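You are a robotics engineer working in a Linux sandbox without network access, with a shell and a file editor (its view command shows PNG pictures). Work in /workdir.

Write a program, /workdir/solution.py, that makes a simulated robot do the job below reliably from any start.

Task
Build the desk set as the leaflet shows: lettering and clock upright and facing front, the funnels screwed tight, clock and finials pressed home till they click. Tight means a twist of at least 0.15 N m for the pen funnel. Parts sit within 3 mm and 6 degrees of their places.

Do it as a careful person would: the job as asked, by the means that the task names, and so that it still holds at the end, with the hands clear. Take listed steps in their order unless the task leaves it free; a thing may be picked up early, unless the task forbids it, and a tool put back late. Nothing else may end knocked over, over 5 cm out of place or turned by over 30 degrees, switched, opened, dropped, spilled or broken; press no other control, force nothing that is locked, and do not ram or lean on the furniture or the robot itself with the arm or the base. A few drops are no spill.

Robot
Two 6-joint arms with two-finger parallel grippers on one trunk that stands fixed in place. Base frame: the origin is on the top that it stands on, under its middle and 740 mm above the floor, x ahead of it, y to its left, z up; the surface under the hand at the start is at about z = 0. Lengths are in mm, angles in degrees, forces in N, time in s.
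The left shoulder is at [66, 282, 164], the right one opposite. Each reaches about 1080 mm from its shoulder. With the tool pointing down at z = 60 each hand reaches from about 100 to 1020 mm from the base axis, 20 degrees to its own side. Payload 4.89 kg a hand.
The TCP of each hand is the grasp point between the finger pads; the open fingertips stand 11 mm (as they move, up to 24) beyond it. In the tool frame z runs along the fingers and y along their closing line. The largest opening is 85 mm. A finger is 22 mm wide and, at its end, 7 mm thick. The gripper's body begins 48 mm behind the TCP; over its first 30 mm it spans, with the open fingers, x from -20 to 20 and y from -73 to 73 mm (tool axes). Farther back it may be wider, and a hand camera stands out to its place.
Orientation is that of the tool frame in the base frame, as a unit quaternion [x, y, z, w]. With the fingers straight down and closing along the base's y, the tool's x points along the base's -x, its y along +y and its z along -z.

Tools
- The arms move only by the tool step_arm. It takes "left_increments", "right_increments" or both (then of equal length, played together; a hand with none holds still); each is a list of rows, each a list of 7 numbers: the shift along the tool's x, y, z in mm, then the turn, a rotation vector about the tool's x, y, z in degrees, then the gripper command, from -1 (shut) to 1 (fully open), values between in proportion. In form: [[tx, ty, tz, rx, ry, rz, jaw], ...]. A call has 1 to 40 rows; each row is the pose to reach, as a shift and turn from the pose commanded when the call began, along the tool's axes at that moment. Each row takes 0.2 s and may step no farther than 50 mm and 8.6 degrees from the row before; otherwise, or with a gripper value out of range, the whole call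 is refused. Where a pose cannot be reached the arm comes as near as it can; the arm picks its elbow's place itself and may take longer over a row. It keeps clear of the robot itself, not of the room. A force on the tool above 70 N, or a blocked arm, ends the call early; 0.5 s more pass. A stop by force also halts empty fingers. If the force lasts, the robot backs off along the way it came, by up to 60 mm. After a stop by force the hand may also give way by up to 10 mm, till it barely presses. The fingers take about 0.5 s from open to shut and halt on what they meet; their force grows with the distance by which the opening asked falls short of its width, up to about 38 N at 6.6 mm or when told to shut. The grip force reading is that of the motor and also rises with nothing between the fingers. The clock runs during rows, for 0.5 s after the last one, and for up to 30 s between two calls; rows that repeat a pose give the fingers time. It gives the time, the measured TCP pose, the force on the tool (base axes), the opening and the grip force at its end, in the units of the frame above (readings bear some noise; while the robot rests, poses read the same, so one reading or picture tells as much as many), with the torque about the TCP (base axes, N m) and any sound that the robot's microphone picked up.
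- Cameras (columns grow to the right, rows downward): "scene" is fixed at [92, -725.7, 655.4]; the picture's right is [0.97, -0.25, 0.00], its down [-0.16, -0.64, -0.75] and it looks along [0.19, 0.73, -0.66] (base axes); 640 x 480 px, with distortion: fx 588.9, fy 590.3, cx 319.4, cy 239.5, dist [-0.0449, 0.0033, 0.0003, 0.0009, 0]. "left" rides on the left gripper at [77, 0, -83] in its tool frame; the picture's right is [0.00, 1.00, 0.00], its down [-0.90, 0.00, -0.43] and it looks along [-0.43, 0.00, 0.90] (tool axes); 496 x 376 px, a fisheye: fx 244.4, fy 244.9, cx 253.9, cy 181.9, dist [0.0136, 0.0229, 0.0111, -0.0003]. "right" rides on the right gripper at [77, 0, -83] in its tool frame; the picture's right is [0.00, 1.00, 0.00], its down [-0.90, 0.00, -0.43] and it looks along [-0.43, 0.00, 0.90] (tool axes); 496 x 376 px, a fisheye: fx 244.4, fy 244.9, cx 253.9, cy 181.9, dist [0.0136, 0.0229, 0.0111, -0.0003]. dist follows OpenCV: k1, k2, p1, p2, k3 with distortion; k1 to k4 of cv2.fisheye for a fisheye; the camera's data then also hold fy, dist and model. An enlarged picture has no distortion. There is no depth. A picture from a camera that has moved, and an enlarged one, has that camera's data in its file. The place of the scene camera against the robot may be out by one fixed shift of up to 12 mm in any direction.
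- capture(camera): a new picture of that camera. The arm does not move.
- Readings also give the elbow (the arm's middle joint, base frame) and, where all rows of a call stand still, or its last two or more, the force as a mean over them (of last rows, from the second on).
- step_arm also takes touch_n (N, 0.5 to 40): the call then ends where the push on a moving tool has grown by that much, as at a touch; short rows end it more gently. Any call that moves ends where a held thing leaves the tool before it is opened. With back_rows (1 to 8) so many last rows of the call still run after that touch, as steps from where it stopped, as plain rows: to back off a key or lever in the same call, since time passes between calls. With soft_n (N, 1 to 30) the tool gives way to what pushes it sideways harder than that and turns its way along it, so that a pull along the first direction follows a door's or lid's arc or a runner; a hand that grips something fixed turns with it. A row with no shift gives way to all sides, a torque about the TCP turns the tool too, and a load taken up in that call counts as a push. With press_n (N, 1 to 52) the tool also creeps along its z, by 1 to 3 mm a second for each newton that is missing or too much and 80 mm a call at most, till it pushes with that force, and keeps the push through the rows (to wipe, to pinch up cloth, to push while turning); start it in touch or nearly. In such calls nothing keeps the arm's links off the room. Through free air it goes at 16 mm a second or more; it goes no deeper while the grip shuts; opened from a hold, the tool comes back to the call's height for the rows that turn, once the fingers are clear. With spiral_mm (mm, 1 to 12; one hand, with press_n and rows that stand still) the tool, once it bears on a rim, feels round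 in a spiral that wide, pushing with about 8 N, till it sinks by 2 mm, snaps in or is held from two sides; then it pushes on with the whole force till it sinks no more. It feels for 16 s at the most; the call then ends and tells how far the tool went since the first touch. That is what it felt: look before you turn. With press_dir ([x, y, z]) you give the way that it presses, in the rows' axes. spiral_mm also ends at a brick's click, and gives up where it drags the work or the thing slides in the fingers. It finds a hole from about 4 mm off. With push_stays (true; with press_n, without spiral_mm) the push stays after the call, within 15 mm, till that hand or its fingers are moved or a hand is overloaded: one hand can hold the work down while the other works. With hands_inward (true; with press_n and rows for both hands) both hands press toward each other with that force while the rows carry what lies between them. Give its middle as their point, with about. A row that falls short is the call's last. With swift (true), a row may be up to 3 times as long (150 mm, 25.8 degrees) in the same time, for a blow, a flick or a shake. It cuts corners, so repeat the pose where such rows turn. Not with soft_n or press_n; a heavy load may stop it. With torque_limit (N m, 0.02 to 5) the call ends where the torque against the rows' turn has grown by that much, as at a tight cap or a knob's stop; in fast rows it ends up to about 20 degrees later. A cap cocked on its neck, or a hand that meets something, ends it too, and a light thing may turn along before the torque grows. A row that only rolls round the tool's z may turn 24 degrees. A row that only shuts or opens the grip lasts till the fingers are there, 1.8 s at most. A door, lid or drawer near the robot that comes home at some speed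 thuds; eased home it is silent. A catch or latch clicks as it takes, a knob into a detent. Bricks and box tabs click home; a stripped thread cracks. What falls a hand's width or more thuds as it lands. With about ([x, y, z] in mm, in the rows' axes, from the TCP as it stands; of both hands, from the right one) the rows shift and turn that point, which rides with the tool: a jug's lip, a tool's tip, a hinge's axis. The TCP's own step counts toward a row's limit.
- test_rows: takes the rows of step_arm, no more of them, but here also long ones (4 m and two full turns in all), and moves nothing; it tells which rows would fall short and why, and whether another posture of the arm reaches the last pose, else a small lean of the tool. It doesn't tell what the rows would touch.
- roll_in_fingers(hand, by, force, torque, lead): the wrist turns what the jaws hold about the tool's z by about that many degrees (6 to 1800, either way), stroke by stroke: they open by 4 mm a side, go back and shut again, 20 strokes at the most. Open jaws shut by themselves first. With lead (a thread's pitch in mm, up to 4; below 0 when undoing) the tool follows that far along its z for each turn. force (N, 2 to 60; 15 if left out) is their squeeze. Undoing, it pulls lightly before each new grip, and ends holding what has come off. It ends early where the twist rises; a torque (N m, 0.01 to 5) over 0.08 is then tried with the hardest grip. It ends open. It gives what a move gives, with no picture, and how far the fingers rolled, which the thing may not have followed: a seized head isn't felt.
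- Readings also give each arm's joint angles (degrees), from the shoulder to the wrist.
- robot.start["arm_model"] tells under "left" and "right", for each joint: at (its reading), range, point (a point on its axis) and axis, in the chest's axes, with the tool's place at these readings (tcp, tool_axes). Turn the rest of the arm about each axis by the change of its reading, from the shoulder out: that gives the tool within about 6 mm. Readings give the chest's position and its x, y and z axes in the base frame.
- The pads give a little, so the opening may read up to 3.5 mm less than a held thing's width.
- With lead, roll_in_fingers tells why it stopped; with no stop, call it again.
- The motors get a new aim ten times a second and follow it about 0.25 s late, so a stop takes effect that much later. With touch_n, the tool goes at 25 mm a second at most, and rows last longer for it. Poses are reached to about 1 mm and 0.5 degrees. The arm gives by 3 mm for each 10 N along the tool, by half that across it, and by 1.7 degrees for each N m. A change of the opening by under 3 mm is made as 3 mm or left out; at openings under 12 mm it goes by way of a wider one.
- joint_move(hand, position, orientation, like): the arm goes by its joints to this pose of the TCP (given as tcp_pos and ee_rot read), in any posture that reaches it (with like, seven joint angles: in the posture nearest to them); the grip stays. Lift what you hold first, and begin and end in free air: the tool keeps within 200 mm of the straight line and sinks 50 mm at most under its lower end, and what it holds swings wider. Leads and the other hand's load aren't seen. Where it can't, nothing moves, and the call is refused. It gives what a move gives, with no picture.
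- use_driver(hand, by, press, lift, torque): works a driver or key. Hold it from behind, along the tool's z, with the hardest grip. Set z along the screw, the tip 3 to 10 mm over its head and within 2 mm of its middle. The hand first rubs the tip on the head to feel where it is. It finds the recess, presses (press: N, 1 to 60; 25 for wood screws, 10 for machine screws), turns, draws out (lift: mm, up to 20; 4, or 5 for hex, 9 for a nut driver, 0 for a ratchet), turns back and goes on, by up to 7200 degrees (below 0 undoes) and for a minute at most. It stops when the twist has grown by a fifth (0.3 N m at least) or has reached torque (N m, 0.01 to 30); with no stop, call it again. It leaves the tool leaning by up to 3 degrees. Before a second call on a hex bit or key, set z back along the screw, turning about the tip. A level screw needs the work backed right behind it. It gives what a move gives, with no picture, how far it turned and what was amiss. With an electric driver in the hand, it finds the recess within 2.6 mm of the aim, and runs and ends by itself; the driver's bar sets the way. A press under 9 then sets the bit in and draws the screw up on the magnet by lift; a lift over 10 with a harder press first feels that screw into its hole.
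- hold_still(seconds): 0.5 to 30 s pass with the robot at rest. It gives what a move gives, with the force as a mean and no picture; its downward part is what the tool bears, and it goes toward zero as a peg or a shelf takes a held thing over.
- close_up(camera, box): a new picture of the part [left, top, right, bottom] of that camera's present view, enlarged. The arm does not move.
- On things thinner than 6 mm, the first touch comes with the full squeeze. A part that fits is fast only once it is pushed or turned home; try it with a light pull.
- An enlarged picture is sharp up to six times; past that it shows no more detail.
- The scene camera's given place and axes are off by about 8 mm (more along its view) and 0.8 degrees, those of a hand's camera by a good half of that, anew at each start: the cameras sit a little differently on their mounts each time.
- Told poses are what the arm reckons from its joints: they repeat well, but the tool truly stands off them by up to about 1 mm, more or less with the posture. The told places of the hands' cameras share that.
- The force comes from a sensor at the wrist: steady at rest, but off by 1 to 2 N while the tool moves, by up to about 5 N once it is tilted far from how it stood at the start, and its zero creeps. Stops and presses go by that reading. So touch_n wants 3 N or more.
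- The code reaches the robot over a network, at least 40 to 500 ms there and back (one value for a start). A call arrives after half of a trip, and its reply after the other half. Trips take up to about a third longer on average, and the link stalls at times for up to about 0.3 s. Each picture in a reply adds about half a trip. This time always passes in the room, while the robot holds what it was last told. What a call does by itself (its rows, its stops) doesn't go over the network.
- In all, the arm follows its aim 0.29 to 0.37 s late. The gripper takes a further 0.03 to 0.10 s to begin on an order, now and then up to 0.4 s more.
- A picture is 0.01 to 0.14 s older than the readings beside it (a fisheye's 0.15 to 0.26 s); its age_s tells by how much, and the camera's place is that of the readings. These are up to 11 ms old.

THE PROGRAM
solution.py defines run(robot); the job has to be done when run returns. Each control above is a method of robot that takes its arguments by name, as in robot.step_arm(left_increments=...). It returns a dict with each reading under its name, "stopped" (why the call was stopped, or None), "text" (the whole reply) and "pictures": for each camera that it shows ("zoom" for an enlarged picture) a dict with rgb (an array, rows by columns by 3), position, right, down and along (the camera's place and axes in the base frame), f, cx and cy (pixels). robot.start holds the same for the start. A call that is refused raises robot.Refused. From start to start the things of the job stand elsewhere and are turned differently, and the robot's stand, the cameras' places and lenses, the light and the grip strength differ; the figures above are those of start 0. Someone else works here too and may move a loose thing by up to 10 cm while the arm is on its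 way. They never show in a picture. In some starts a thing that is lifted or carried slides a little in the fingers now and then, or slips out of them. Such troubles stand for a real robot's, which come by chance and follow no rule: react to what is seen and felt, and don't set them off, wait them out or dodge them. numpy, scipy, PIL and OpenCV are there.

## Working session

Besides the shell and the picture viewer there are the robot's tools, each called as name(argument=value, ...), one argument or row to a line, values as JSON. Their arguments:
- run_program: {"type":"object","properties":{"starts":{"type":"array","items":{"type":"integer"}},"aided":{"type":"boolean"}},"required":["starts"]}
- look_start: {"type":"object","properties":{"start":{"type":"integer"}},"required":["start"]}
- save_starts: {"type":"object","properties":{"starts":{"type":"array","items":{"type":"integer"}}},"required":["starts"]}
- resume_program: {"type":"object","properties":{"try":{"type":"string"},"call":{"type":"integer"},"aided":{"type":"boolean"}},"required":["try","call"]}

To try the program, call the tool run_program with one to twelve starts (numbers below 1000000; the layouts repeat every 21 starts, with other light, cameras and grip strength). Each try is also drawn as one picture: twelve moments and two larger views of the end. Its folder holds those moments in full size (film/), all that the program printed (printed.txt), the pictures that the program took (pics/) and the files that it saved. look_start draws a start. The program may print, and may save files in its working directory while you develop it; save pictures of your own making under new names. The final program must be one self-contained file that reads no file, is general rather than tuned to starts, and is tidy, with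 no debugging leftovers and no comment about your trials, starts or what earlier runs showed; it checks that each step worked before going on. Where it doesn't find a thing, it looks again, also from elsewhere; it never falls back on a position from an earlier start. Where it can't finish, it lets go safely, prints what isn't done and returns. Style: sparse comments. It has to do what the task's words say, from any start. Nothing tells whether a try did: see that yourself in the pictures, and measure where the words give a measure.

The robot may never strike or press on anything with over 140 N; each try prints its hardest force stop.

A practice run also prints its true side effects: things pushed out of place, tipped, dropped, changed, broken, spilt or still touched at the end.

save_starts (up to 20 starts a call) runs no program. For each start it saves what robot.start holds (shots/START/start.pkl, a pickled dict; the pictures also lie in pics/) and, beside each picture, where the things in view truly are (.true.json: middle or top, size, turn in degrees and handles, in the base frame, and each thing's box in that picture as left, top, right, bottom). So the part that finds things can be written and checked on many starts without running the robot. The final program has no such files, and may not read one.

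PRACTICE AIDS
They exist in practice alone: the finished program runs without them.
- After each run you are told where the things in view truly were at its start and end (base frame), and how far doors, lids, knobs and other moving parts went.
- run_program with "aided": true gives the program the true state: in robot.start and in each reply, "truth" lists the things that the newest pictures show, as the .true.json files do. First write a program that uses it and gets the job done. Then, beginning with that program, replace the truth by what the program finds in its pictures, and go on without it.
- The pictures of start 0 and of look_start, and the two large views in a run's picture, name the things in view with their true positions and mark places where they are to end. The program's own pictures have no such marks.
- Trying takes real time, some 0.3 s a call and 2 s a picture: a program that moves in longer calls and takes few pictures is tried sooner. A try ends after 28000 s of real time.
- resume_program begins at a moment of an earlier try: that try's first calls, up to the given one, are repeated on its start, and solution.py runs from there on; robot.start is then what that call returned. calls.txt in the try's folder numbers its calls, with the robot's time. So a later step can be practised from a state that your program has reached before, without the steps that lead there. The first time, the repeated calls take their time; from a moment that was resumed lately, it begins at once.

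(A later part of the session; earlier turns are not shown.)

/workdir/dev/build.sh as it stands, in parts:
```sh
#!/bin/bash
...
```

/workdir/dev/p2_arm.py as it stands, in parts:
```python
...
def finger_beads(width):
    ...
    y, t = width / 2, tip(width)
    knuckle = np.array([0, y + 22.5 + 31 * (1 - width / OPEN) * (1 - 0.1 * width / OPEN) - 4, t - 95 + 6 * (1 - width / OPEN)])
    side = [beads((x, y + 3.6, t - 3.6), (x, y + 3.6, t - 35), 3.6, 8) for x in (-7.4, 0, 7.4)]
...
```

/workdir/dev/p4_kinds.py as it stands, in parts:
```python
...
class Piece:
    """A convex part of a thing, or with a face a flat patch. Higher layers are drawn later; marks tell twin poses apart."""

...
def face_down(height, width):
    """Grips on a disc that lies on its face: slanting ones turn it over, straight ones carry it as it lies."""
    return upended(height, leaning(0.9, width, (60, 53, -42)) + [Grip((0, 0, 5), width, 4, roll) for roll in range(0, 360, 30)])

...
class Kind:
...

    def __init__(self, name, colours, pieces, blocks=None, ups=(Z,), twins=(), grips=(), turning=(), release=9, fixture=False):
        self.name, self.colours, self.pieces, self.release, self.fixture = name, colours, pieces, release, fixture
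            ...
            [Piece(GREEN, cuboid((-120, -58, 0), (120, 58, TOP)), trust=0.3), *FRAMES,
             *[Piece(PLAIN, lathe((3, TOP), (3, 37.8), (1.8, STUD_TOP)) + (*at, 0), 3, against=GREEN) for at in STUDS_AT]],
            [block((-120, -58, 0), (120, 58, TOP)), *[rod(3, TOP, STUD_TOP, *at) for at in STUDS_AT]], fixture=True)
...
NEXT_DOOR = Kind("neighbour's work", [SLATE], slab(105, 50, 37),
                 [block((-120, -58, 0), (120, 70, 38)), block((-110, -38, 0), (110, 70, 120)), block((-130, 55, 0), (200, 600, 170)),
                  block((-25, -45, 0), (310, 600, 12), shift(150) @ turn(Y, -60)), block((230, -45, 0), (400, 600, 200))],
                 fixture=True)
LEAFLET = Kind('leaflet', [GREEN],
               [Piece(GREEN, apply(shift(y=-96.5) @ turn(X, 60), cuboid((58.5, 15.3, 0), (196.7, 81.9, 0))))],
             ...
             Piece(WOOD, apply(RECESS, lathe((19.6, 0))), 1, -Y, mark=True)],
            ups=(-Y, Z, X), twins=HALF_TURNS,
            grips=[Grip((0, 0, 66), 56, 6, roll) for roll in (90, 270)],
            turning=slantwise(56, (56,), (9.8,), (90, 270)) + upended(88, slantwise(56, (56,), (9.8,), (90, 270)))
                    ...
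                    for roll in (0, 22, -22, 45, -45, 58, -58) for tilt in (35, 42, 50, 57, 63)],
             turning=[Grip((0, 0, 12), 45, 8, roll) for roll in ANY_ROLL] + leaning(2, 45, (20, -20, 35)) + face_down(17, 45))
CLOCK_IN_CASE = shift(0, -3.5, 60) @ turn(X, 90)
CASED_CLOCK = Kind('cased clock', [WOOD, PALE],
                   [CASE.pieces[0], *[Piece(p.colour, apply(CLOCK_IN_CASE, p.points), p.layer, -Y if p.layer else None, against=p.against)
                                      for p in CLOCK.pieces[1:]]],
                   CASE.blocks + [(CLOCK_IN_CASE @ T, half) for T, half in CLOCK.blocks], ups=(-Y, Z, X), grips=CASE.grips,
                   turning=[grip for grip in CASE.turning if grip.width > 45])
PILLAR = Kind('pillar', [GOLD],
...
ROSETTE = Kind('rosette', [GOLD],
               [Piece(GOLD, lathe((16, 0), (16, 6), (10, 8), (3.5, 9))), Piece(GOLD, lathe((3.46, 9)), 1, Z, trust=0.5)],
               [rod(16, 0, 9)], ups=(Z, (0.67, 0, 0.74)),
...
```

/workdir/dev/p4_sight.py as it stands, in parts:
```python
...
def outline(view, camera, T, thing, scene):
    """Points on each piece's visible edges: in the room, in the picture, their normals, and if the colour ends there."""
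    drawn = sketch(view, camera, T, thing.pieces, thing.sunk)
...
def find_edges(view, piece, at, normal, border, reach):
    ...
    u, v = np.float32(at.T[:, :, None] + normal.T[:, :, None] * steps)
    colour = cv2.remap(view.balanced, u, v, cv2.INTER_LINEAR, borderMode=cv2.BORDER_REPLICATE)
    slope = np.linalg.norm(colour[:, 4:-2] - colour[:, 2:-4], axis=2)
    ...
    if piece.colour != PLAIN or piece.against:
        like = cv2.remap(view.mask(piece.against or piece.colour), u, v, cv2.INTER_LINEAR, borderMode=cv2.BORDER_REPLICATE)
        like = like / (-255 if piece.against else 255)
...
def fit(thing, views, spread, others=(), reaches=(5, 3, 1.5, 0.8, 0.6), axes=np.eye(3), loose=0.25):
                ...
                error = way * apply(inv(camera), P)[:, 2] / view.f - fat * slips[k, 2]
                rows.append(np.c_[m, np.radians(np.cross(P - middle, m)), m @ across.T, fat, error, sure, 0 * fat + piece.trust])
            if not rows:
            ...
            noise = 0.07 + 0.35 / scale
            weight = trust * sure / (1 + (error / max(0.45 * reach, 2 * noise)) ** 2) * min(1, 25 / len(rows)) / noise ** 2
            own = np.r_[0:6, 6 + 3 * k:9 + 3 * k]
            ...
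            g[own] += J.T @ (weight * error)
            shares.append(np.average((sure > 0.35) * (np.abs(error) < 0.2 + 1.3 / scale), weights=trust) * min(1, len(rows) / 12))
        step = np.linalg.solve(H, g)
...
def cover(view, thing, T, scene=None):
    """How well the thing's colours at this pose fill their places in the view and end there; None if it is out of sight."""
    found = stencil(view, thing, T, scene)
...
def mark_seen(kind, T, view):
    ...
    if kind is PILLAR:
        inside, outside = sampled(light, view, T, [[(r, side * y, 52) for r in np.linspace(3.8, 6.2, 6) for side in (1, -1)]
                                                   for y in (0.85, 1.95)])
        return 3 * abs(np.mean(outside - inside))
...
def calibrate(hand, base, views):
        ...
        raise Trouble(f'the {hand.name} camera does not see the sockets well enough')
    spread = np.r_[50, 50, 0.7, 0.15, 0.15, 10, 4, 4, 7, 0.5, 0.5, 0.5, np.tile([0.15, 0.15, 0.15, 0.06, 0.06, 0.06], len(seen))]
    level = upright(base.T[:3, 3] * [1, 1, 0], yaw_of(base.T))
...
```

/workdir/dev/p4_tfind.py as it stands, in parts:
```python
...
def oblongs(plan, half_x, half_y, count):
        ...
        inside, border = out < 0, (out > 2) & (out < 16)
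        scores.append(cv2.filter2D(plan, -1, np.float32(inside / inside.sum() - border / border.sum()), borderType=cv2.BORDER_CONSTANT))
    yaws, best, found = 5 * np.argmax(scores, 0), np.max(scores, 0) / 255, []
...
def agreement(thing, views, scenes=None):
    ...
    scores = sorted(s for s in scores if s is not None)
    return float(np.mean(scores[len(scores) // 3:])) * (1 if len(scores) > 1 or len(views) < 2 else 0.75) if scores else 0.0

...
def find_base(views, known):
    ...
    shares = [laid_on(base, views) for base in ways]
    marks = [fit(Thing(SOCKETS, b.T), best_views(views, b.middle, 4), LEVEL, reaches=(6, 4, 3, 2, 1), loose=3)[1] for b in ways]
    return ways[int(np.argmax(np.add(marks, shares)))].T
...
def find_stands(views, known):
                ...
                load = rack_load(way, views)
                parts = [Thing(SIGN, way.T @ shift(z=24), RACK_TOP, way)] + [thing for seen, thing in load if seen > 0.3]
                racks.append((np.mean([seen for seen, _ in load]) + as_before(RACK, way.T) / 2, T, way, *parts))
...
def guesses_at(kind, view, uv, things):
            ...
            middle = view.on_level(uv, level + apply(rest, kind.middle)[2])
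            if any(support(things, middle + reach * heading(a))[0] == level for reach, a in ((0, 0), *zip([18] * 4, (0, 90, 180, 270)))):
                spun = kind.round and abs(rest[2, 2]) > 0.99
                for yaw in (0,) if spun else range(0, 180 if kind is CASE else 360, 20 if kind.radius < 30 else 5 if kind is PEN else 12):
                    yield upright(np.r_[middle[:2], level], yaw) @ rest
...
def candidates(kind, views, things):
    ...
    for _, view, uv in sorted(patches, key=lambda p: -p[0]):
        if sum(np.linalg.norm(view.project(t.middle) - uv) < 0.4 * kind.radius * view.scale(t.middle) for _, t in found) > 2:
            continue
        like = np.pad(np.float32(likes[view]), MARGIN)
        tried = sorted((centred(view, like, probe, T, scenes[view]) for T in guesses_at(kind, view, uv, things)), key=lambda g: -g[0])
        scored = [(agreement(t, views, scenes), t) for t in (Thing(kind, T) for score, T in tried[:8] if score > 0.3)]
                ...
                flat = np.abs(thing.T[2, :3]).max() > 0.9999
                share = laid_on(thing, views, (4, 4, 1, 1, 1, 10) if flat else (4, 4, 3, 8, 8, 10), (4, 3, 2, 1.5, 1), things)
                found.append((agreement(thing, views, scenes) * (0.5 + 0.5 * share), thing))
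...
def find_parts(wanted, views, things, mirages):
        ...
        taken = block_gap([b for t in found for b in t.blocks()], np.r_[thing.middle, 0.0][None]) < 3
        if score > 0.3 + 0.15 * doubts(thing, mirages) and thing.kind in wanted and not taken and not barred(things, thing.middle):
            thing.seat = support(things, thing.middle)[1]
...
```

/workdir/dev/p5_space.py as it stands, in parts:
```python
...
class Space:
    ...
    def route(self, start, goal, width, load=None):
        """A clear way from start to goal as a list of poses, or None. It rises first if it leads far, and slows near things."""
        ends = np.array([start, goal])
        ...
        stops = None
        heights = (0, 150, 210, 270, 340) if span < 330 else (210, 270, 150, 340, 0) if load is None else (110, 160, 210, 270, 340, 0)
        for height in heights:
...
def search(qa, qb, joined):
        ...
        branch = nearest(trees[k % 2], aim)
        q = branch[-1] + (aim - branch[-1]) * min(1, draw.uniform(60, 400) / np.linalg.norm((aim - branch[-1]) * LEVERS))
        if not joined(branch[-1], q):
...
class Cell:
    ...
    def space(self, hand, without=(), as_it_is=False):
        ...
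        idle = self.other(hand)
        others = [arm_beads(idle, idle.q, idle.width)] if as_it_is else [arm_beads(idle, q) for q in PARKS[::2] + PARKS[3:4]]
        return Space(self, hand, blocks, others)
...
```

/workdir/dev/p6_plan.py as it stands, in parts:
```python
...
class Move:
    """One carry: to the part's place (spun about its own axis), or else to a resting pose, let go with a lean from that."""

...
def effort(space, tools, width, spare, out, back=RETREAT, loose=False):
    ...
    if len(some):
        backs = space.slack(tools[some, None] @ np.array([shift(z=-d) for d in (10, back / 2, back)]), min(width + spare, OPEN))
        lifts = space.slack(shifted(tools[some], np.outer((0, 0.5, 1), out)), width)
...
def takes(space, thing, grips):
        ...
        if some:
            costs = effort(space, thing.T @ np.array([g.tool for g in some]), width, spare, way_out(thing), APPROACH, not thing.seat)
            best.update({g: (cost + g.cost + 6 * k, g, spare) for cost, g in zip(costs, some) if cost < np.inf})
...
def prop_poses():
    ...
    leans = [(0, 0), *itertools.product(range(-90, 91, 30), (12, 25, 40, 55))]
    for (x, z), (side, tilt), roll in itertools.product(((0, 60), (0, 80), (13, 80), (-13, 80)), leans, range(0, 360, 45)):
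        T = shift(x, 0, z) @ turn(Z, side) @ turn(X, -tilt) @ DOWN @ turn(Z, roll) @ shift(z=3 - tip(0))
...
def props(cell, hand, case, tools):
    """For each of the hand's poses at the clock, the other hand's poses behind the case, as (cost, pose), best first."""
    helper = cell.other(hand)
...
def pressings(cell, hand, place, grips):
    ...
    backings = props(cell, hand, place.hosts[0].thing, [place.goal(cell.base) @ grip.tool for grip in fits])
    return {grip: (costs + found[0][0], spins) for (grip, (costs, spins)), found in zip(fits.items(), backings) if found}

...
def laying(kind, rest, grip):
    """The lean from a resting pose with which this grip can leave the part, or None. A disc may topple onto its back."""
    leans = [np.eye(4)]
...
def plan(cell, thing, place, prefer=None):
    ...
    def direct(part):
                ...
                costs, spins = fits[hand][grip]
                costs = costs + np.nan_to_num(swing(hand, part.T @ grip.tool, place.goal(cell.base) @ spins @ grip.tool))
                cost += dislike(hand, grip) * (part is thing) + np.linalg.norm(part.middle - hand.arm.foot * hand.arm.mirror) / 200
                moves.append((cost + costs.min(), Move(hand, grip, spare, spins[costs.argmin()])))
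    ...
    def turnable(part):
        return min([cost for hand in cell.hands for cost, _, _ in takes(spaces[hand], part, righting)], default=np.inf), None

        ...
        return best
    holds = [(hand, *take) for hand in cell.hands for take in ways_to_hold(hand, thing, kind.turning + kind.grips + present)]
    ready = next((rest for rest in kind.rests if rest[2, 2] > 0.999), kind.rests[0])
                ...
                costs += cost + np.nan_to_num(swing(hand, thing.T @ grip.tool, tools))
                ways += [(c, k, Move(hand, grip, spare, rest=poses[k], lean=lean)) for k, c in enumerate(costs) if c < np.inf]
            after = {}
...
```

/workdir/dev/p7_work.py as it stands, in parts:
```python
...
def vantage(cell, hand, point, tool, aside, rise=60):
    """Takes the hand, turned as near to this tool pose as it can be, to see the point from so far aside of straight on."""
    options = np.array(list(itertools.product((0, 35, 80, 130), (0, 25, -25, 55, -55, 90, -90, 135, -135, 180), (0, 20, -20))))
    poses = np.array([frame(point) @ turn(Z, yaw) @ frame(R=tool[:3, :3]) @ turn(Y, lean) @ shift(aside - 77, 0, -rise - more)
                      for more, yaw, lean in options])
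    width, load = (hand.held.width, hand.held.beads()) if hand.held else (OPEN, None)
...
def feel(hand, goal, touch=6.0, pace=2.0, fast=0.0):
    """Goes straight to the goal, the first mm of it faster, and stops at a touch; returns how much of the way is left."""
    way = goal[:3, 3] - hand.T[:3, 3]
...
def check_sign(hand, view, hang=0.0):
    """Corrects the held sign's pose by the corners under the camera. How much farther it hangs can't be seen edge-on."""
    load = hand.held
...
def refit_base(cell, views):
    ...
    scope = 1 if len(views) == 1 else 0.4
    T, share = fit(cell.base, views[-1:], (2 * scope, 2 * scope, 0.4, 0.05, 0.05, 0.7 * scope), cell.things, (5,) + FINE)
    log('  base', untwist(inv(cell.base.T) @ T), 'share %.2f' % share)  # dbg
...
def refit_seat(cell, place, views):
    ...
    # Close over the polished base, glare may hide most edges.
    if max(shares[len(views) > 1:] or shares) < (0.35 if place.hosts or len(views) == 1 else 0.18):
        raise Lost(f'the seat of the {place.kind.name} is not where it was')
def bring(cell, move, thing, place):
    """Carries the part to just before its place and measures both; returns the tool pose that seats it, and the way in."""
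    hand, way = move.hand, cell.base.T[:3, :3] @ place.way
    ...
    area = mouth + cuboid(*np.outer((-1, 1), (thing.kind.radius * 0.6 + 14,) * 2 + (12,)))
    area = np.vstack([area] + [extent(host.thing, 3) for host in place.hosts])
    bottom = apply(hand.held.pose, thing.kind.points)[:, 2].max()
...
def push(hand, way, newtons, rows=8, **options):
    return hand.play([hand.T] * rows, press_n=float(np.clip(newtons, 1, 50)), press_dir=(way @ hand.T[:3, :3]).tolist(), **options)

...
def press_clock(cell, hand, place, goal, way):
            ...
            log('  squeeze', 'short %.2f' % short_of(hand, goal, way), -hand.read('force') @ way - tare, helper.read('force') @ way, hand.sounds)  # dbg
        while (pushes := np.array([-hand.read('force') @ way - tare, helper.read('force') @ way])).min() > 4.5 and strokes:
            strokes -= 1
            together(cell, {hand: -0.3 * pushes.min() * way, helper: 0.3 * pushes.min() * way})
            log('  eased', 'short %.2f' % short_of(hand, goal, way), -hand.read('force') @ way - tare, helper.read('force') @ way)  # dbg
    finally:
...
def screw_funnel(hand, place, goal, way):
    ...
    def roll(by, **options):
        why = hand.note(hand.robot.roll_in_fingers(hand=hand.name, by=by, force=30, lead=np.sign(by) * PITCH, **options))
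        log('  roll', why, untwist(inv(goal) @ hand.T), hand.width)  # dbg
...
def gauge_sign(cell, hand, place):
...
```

```bash
cd /workdir; grep -h "host .*share" runs/04[69]*/log.txt | awk '{print $NF}' | sort -n | awk '{a[NR]=$1} END{print NR, a[1],a[2],a[3],a[4],a[5],a[10],a[20],a[50],a[100],a[int(NR/2)]}'; dev/build.sh -f; cp solution.py /tmp/before.py; cat > /tmp/e.py <<'E'
import sys; sys.path.insert(0, 'dev')
from ed import sub
def brk(f, a, b, indent):
    sub(f, a + ' ' + b, a + '\n' + ' ' * indent + b)
f = 'p2_arm.py'
brk(f, "(1 - 0.1 * width / OPEN) - 4,", "t - 95", 24)
f = 'p4_kinds.py'
sub(f, "A convex part of a thing, or with a face a flat patch. Higher layers are drawn later; marks tell twin poses apart.", "A convex part of a thing or, with a face, a flat patch. Higher layers lie on top; marks tell twins apart.")
brk(f, "leaning(0.9, width, (60, 53, -42))", "+ [Grip((0, 0, 5)", 19)
brk(f, "twins=(), grips=(), turning=(),", "release=9, fixture=False", 17)
brk(f, "+ (*at, 0), 3, against=GREEN)", "for at in STUDS_AT]],", 15)
sub(f, """(110, 70, 120)), block((-130, 55, 0), (200, 600, 170)),
                  block((-25, -45, 0), (310, 600, 12), shift(150) @ turn(Y, -60)), block((230, -45, 0), (400, 600, 200))],
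                 fixture=True)""", """(110, 70, 120)),
                  block((-130, 55, 0), (200, 600, 170)),
                  block((-25, -45, 0), (310, 600, 12), shift(150) @ turn(Y, -60)),
                  block((230, -45, 0), (400, 600, 200))], fixture=True)""")
brk(f, "leaning(2, 45, (20, -20, 35))", "+ face_down(17, 45))", 13)
sub(f, """[CASE.pieces[0], *[Piece(p.colour, apply(CLOCK_IN_CASE, p.points), p.layer, -Y if p.layer else None, against=p.against)
                                      for p in CLOCK.pieces[1:]]],""", """[CASE.pieces[0],
                    *[Piece(p.colour, apply(CLOCK_IN_CASE, p.points), p.layer, -Y if p.layer else None,
                            against=p.against) for p in CLOCK.pieces[1:]]],""")
sub(f, """ups=(-Y, Z, X), grips=CASE.grips,
                   turning=""", """ups=(-Y, Z, X),
                   grips=CASE.grips, turning=""")
brk(f, "(10, 8), (3.5, 9))),", "Piece(GOLD, lathe((3.46, 9))", 16)
f = 'p4_sight.py'
sub(f, "Points on each piece's visible edges: in the room, in the picture, their normals, and if the colour ends there.", "Points on each piece's visible edges: in the room, in the picture, their normals, if the colour ends there.")
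brk(f, "view.mask(piece.against or piece.colour), u, v, cv2.INTER_LINEAR,", "borderMode", 25)
brk(f, "m @ across.T, fat,", "error, sure, 0 * fat", 34)
sub(f, "            weight = trust * sure / (1 + (error / max(0.45 * reach, 2 * noise)) ** 2) * min(1, 25 / len(rows)) / noise ** 2",
 "            weight = (trust * sure / (1 + (error / max(0.45 * reach, 2 * noise)) ** 2)\n                      * min(1, 25 / len(rows)) / noise ** 2)")
brk(f, "weights=trust)", "* min(1, len(rows) / 12))", 26)
sub(f, "How well the thing's colours at this pose fill their places in the view and end there; None if it is out of sight.", "How well the thing's colours at this pose fill their places in the view and end there; None if out of sight.")
sub(f, """        inside, outside = sampled(light, view, T, [[(r, side * y, 52) for r in np.linspace(3.8, 6.2, 6) for side in (1, -1)]
                                                   for y in (0.85, 1.95)])""", """        inside, outside = sampled(light, view, T, [[(r, side * y, 52) for r in np.linspace(3.8, 6.2, 6)
                                                    for side in (1, -1)] for y in (0.85, 1.95)])""")
brk(f, "4, 4, 7, 0.5, 0.5, 0.5,", "np.tile(", 19)
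f = 'p4_tfind.py'
brk(f, "border / border.sum()),", "borderType", 35)
sub(f, "    return float(np.mean(scores[len(scores) // 3:])) * (1 if len(scores) > 1 or len(views) < 2 else 0.75) if scores else 0.0",
 "    return (float(np.mean(scores[len(scores) // 3:])) * (1 if len(scores) > 1 or len(views) < 2 else 0.75)\n            if scores else 0.0)")
brk(f, "loose=3)[1]", "for b in ways]", 13)
sub(f, "+ [thing for seen, thing in load if seen > 0.3]", "+ [t for seen, t in load if seen > 0.3]")
brk(f, "heading(a))[0] == level", "for reach, a in", 19)
brk(f, "range(0, 180 if kind is CASE else 360,", "20 if kind.radius", 49)
brk(f, "view.scale(t.middle)", "for _, t in found) > 2", 15)
brk(f, "guesses_at(kind, view, uv, things)),", "key=lambda g: -g[0])", 23)
brk(f, "(4, 4, 3, 8, 8, 10),", "(4, 3, 2, 1.5, 1), things)", 32)
sub(f, "        if score > 0.3 + 0.15 * doubts(thing, mirages) and thing.kind in wanted and not taken and not barred(things, thing.middle):",
 "        if (score > 0.3 + 0.15 * doubts(thing, mirages) and thing.kind in wanted\n                and not taken and not barred(things, thing.middle)):")
f = 'p5_space.py'
sub(f, "A clear way from start to goal as a list of poses, or None. It rises first if it leads far, and slows near things.", "A clear way from start to goal as a list of poses, or None. A long one rises first; it slows near things.")
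sub(f, "        heights = (0, 150, 210, 270, 340) if span < 330 else (210, 270, 150, 340, 0) if load is None else (110, 160, 210, 270, 340, 0)",
 "        heights = ((0, 150, 210, 270, 340) if span < 330 else\n                   (210, 270, 150, 340, 0) if load is None else (110, 160, 210, 270, 340, 0))")
sub(f, "        q = branch[-1] + (aim - branch[-1]) * min(1, draw.uniform(60, 400) / np.linalg.norm((aim - branch[-1]) * LEVERS))",
 "        way = aim - branch[-1]\n        q = branch[-1] + way * min(1, draw.uniform(60, 400) / np.linalg.norm(way * LEVERS))")
sub(f, "        others = [arm_beads(idle, idle.q, idle.width)] if as_it_is else [arm_beads(idle, q) for q in PARKS[::2] + PARKS[3:4]]",
 "        others = ([arm_beads(idle, idle.q, idle.width)] if as_it_is\n                  else [arm_beads(idle, q) for q in PARKS[::2] + PARKS[3:4]])")
f = 'p6_plan.py'
sub(f, "One carry: to the part's place (spun about its own axis), or else to a resting pose, let go with a lean from that.", "One carry: to the part's place (spun about its own axis), or else to a resting pose, let go with a lean.")
brk(f, "(10, back / 2, back)]),", "min(width + spare, OPEN))", 28)
brk(f, "width, spare, way_out(thing),", "APPROACH, not thing.seat)", 27)
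brk(f, "(13, 80), (-13, 80)),", "leans, range(0, 360, 45))", 56)
sub(f, "For each of the hand's poses at the clock, the other hand's poses behind the case, as (cost, pose), best first.", "For each of the hand's poses at the clock, the other hand's behind the case, as (cost, pose), best first.")
brk(f, "(costs + found[0][0], spins)", "for (grip, (costs, spins)), found", 12)
sub(f, "The lean from a resting pose with which this grip can leave the part, or None. A disc may topple onto its back.", "The lean from a resting pose with which this grip can leave the part, or None. A disc may topple flat.")
sub(f, "                costs = costs + np.nan_to_num(swing(hand, part.T @ grip.tool, place.goal(cell.base) @ spins @ grip.tool))",
 "                goals = place.goal(cell.base) @ spins @ grip.tool\n                costs = costs + np.nan_to_num(swing(hand, part.T @ grip.tool, goals))")
sub(f, "                cost += dislike(hand, grip) * (part is thing) + np.linalg.norm(part.middle - hand.arm.foot * hand.arm.mirror) / 200",
 "                cost += (dislike(hand, grip) * (part is thing)\n                         + np.linalg.norm(part.middle - hand.arm.foot * hand.arm.mirror) / 200)")
brk(f, "takes(spaces[hand], part, righting)],", "default=np.inf), None", 19)
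brk(f, "holds = [(hand, *take) for hand in cell.hands", "for take in ways_to_hold", 13)
brk(f, "rest=poses[k], lean=lean))", "for k, c in enumerate(costs)", 25)
f = 'p7_work.py'
sub(f, "Takes the hand, turned as near to this tool pose as it can be, to see the point from so far aside of straight on.", "Takes the hand, turned as near to this tool pose as it can be, to see the point from so far aside.")
brk(f, "135, -135, 180),", "(0, 20, -20))))", 46)
sub(f, """@ turn(Y, lean) @ shift(aside - 77, 0, -rise - more)
                      for more, yaw, lean in options])""", """@ turn(Y, lean)
                      @ shift(aside - 77, 0, -rise - more) for more, yaw, lean in options])""")
sub(f, "Goes straight to the goal, the first mm of it faster, and stops at a touch; returns how much of the way is left.", "Goes straight to the goal, the first mm faster, and stops at a touch; returns how much of the way is left.")
sub(f, "Corrects the held sign's pose by the corners under the camera. How much farther it hangs can't be seen edge-on.", "Corrects the held sign's pose by the corners under the camera. How far it hangs can't be seen edge-on.")
brk(f, "0.05, 0.05, 0.7 * scope),", "cell.things, (5,) + FINE)", 19)
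sub(f, "Carries the part to just before its place and measures both; returns the tool pose that seats it, and the way in.", "Brings the part before its place and measures both; returns the tool pose that seats it, the way in, the views.")
brk(f, "float(np.clip(newtons, 1, 50)),", "press_dir", 21)
sub(f, """            return cell.drive(helper, moved(pose, 3 * way + 30 * Z), 0) and not helper.move(moved(pose, 3 * way), step=6, touch_n=5) \\
                and helper.reaches(moved(pose, -3 * way)) and hand.reaches(moved(goal, 5 * way))""", """            return (cell.drive(helper, moved(pose, 3 * way + 30 * Z), 0)
                    and not helper.move(moved(pose, 3 * way), step=6, touch_n=5)
                    and helper.reaches(moved(pose, -3 * way)) and hand.reaches(moved(goal, 5 * way)))""")
sub(f, """        while (pushes := np.array([-hand.read('force') @ way - tare, helper.read('force') @ way])).min() > 4.5 and strokes:
            strokes -= 1
            together(cell, {hand: -0.3 * pushes.min() * way, helper: 0.3 * pushes.min() * way})
""", """        for _ in range(strokes):
            squeeze = min(-hand.read('force') @ way - tare, helper.read('force') @ way)
            if squeeze <= 4.5:
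                break
            together(cell, {hand: -0.3 * squeeze * way, helper: 0.3 * squeeze * way})
""")
brk(f, "by=by, force=30,", "lead=np.sign(by)", 51)
brk(f, "frame(-under_pads) @ inv(load.pose)", "for host in place.hosts]", 13)
sub(f, "A part that is nowhere else to be seen may have slid into its place. If it has yet to be made fast, it stays loose.", "A part that is nowhere else to be seen may have slid into its place. If not made fast yet, it stays loose.")
E
python3 /tmp/e.py; dev/build.sh -f; python3 dev/lint.py solution.py; python3 - <<'E'
import ast, difflib
def norm(p):
    t = ast.parse(open(p).read())
    for n in ast.walk(t):
        if isinstance(n, (ast.FunctionDef, ast.ClassDef)) and ast.get_docstring(n) and len(n.body) > 1: n.body.pop(0)
    return ast.unparse(t).split('\n')
print('\n'.join(l[:170] for l in difflib.unified_diff(norm('/tmp/before.py'), norm('solution.py'), n=0, lineterm='')))
E
grep -n '.\{121,\}' solution.py; dev/build.sh
```

```text
510 0.32 0.34 0.36 0.36 0.38 0.38 0.40 0.46 0.62 0.80
2478 lines; over 120: 1 over 130: 0 over 140: 0 max 121
--- 
+++ 
@@ -760 +760 @@
-                parts = [Thing(SIGN, way.T @ shift(z=24), RACK_TOP, way)] + [thing for seen, thing in load if seen > 0.3]
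+                parts = [Thing(SIGN, way.T @ shift(z=24), RACK_TOP, way)] + [t for seen, t in load if seen > 0.3]
@@ -957 +957,2 @@
-        q = branch[-1] + (aim - branch[-1]) * min(1, draw.uniform(60, 400) / np.linalg.norm((aim - branch[-1]) * LEVERS))
+        way = aim - branch[-1]
+        q = branch[-1] + way * min(1, draw.uniform(60, 400) / np.linalg.norm(way * LEVERS))
@@ -1236 +1237,2 @@
-                costs = costs + np.nan_to_num(swing(hand, part.T @ grip.tool, place.goal(cell.base) @ spins @ grip.tool))
+                goals = place.goal(cell.base) @ spins @ grip.tool
+                costs = costs + np.nan_to_num(swing(hand, part.T @ grip.tool, goals))
@@ -1667,3 +1669,5 @@
-        while (pushes := np.array([-hand.read('force') @ way - tare, helper.read('force') @ way])).min() > 4.5 and strokes:
-            strokes -= 1
-            together(cell, {hand: -0.3 * pushes.min() * way, helper: 0.3 * pushes.min() * way})
+        for _ in range(strokes):
+            squeeze = min(-hand.read('force') @ way - tare, helper.read('force') @ way)
+            if squeeze <= 4.5:
+                break
+            together(cell, {hand: -0.3 * squeeze * way, helper: 0.3 * squeeze * way})
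2022:    """Brings the part before its place and measures both; returns the tool pose that seats it, the way in, the views."""
```

```bash
cd /workdir; cat > /tmp/e.py <<'E'
import sys; sys.path.insert(0, 'dev')
from ed import sub
f = 'p7_work.py'
sub(f, "(0.35 if place.hosts or len(views) == 1 else 0.18)", "(0.35 if len(views) == 1 else 0.22)")
sub(f, "Brings the part before its place and measures both; returns the tool pose that seats it, the way in, the views.", "Brings the part before its place and measures both; returns the seating tool pose, the way in and the views.")
E
python3 /tmp/e.py; dev/build.sh -f; python3 dev/lint.py solution.py; dev/build.sh; cat dev/brief.sh
```

```text
2478 lines; over 120: 0 over 130: 0 over 140: 0 max 120
#!/bin/bash
grep -E "Trying|Not done|is built|Traceback|Error| cost |roll |not taken|missing \['|could not|heard|dip " /workdir/runs/$1/log.txt -h | cut -c1-${2:-150} | uniq
```

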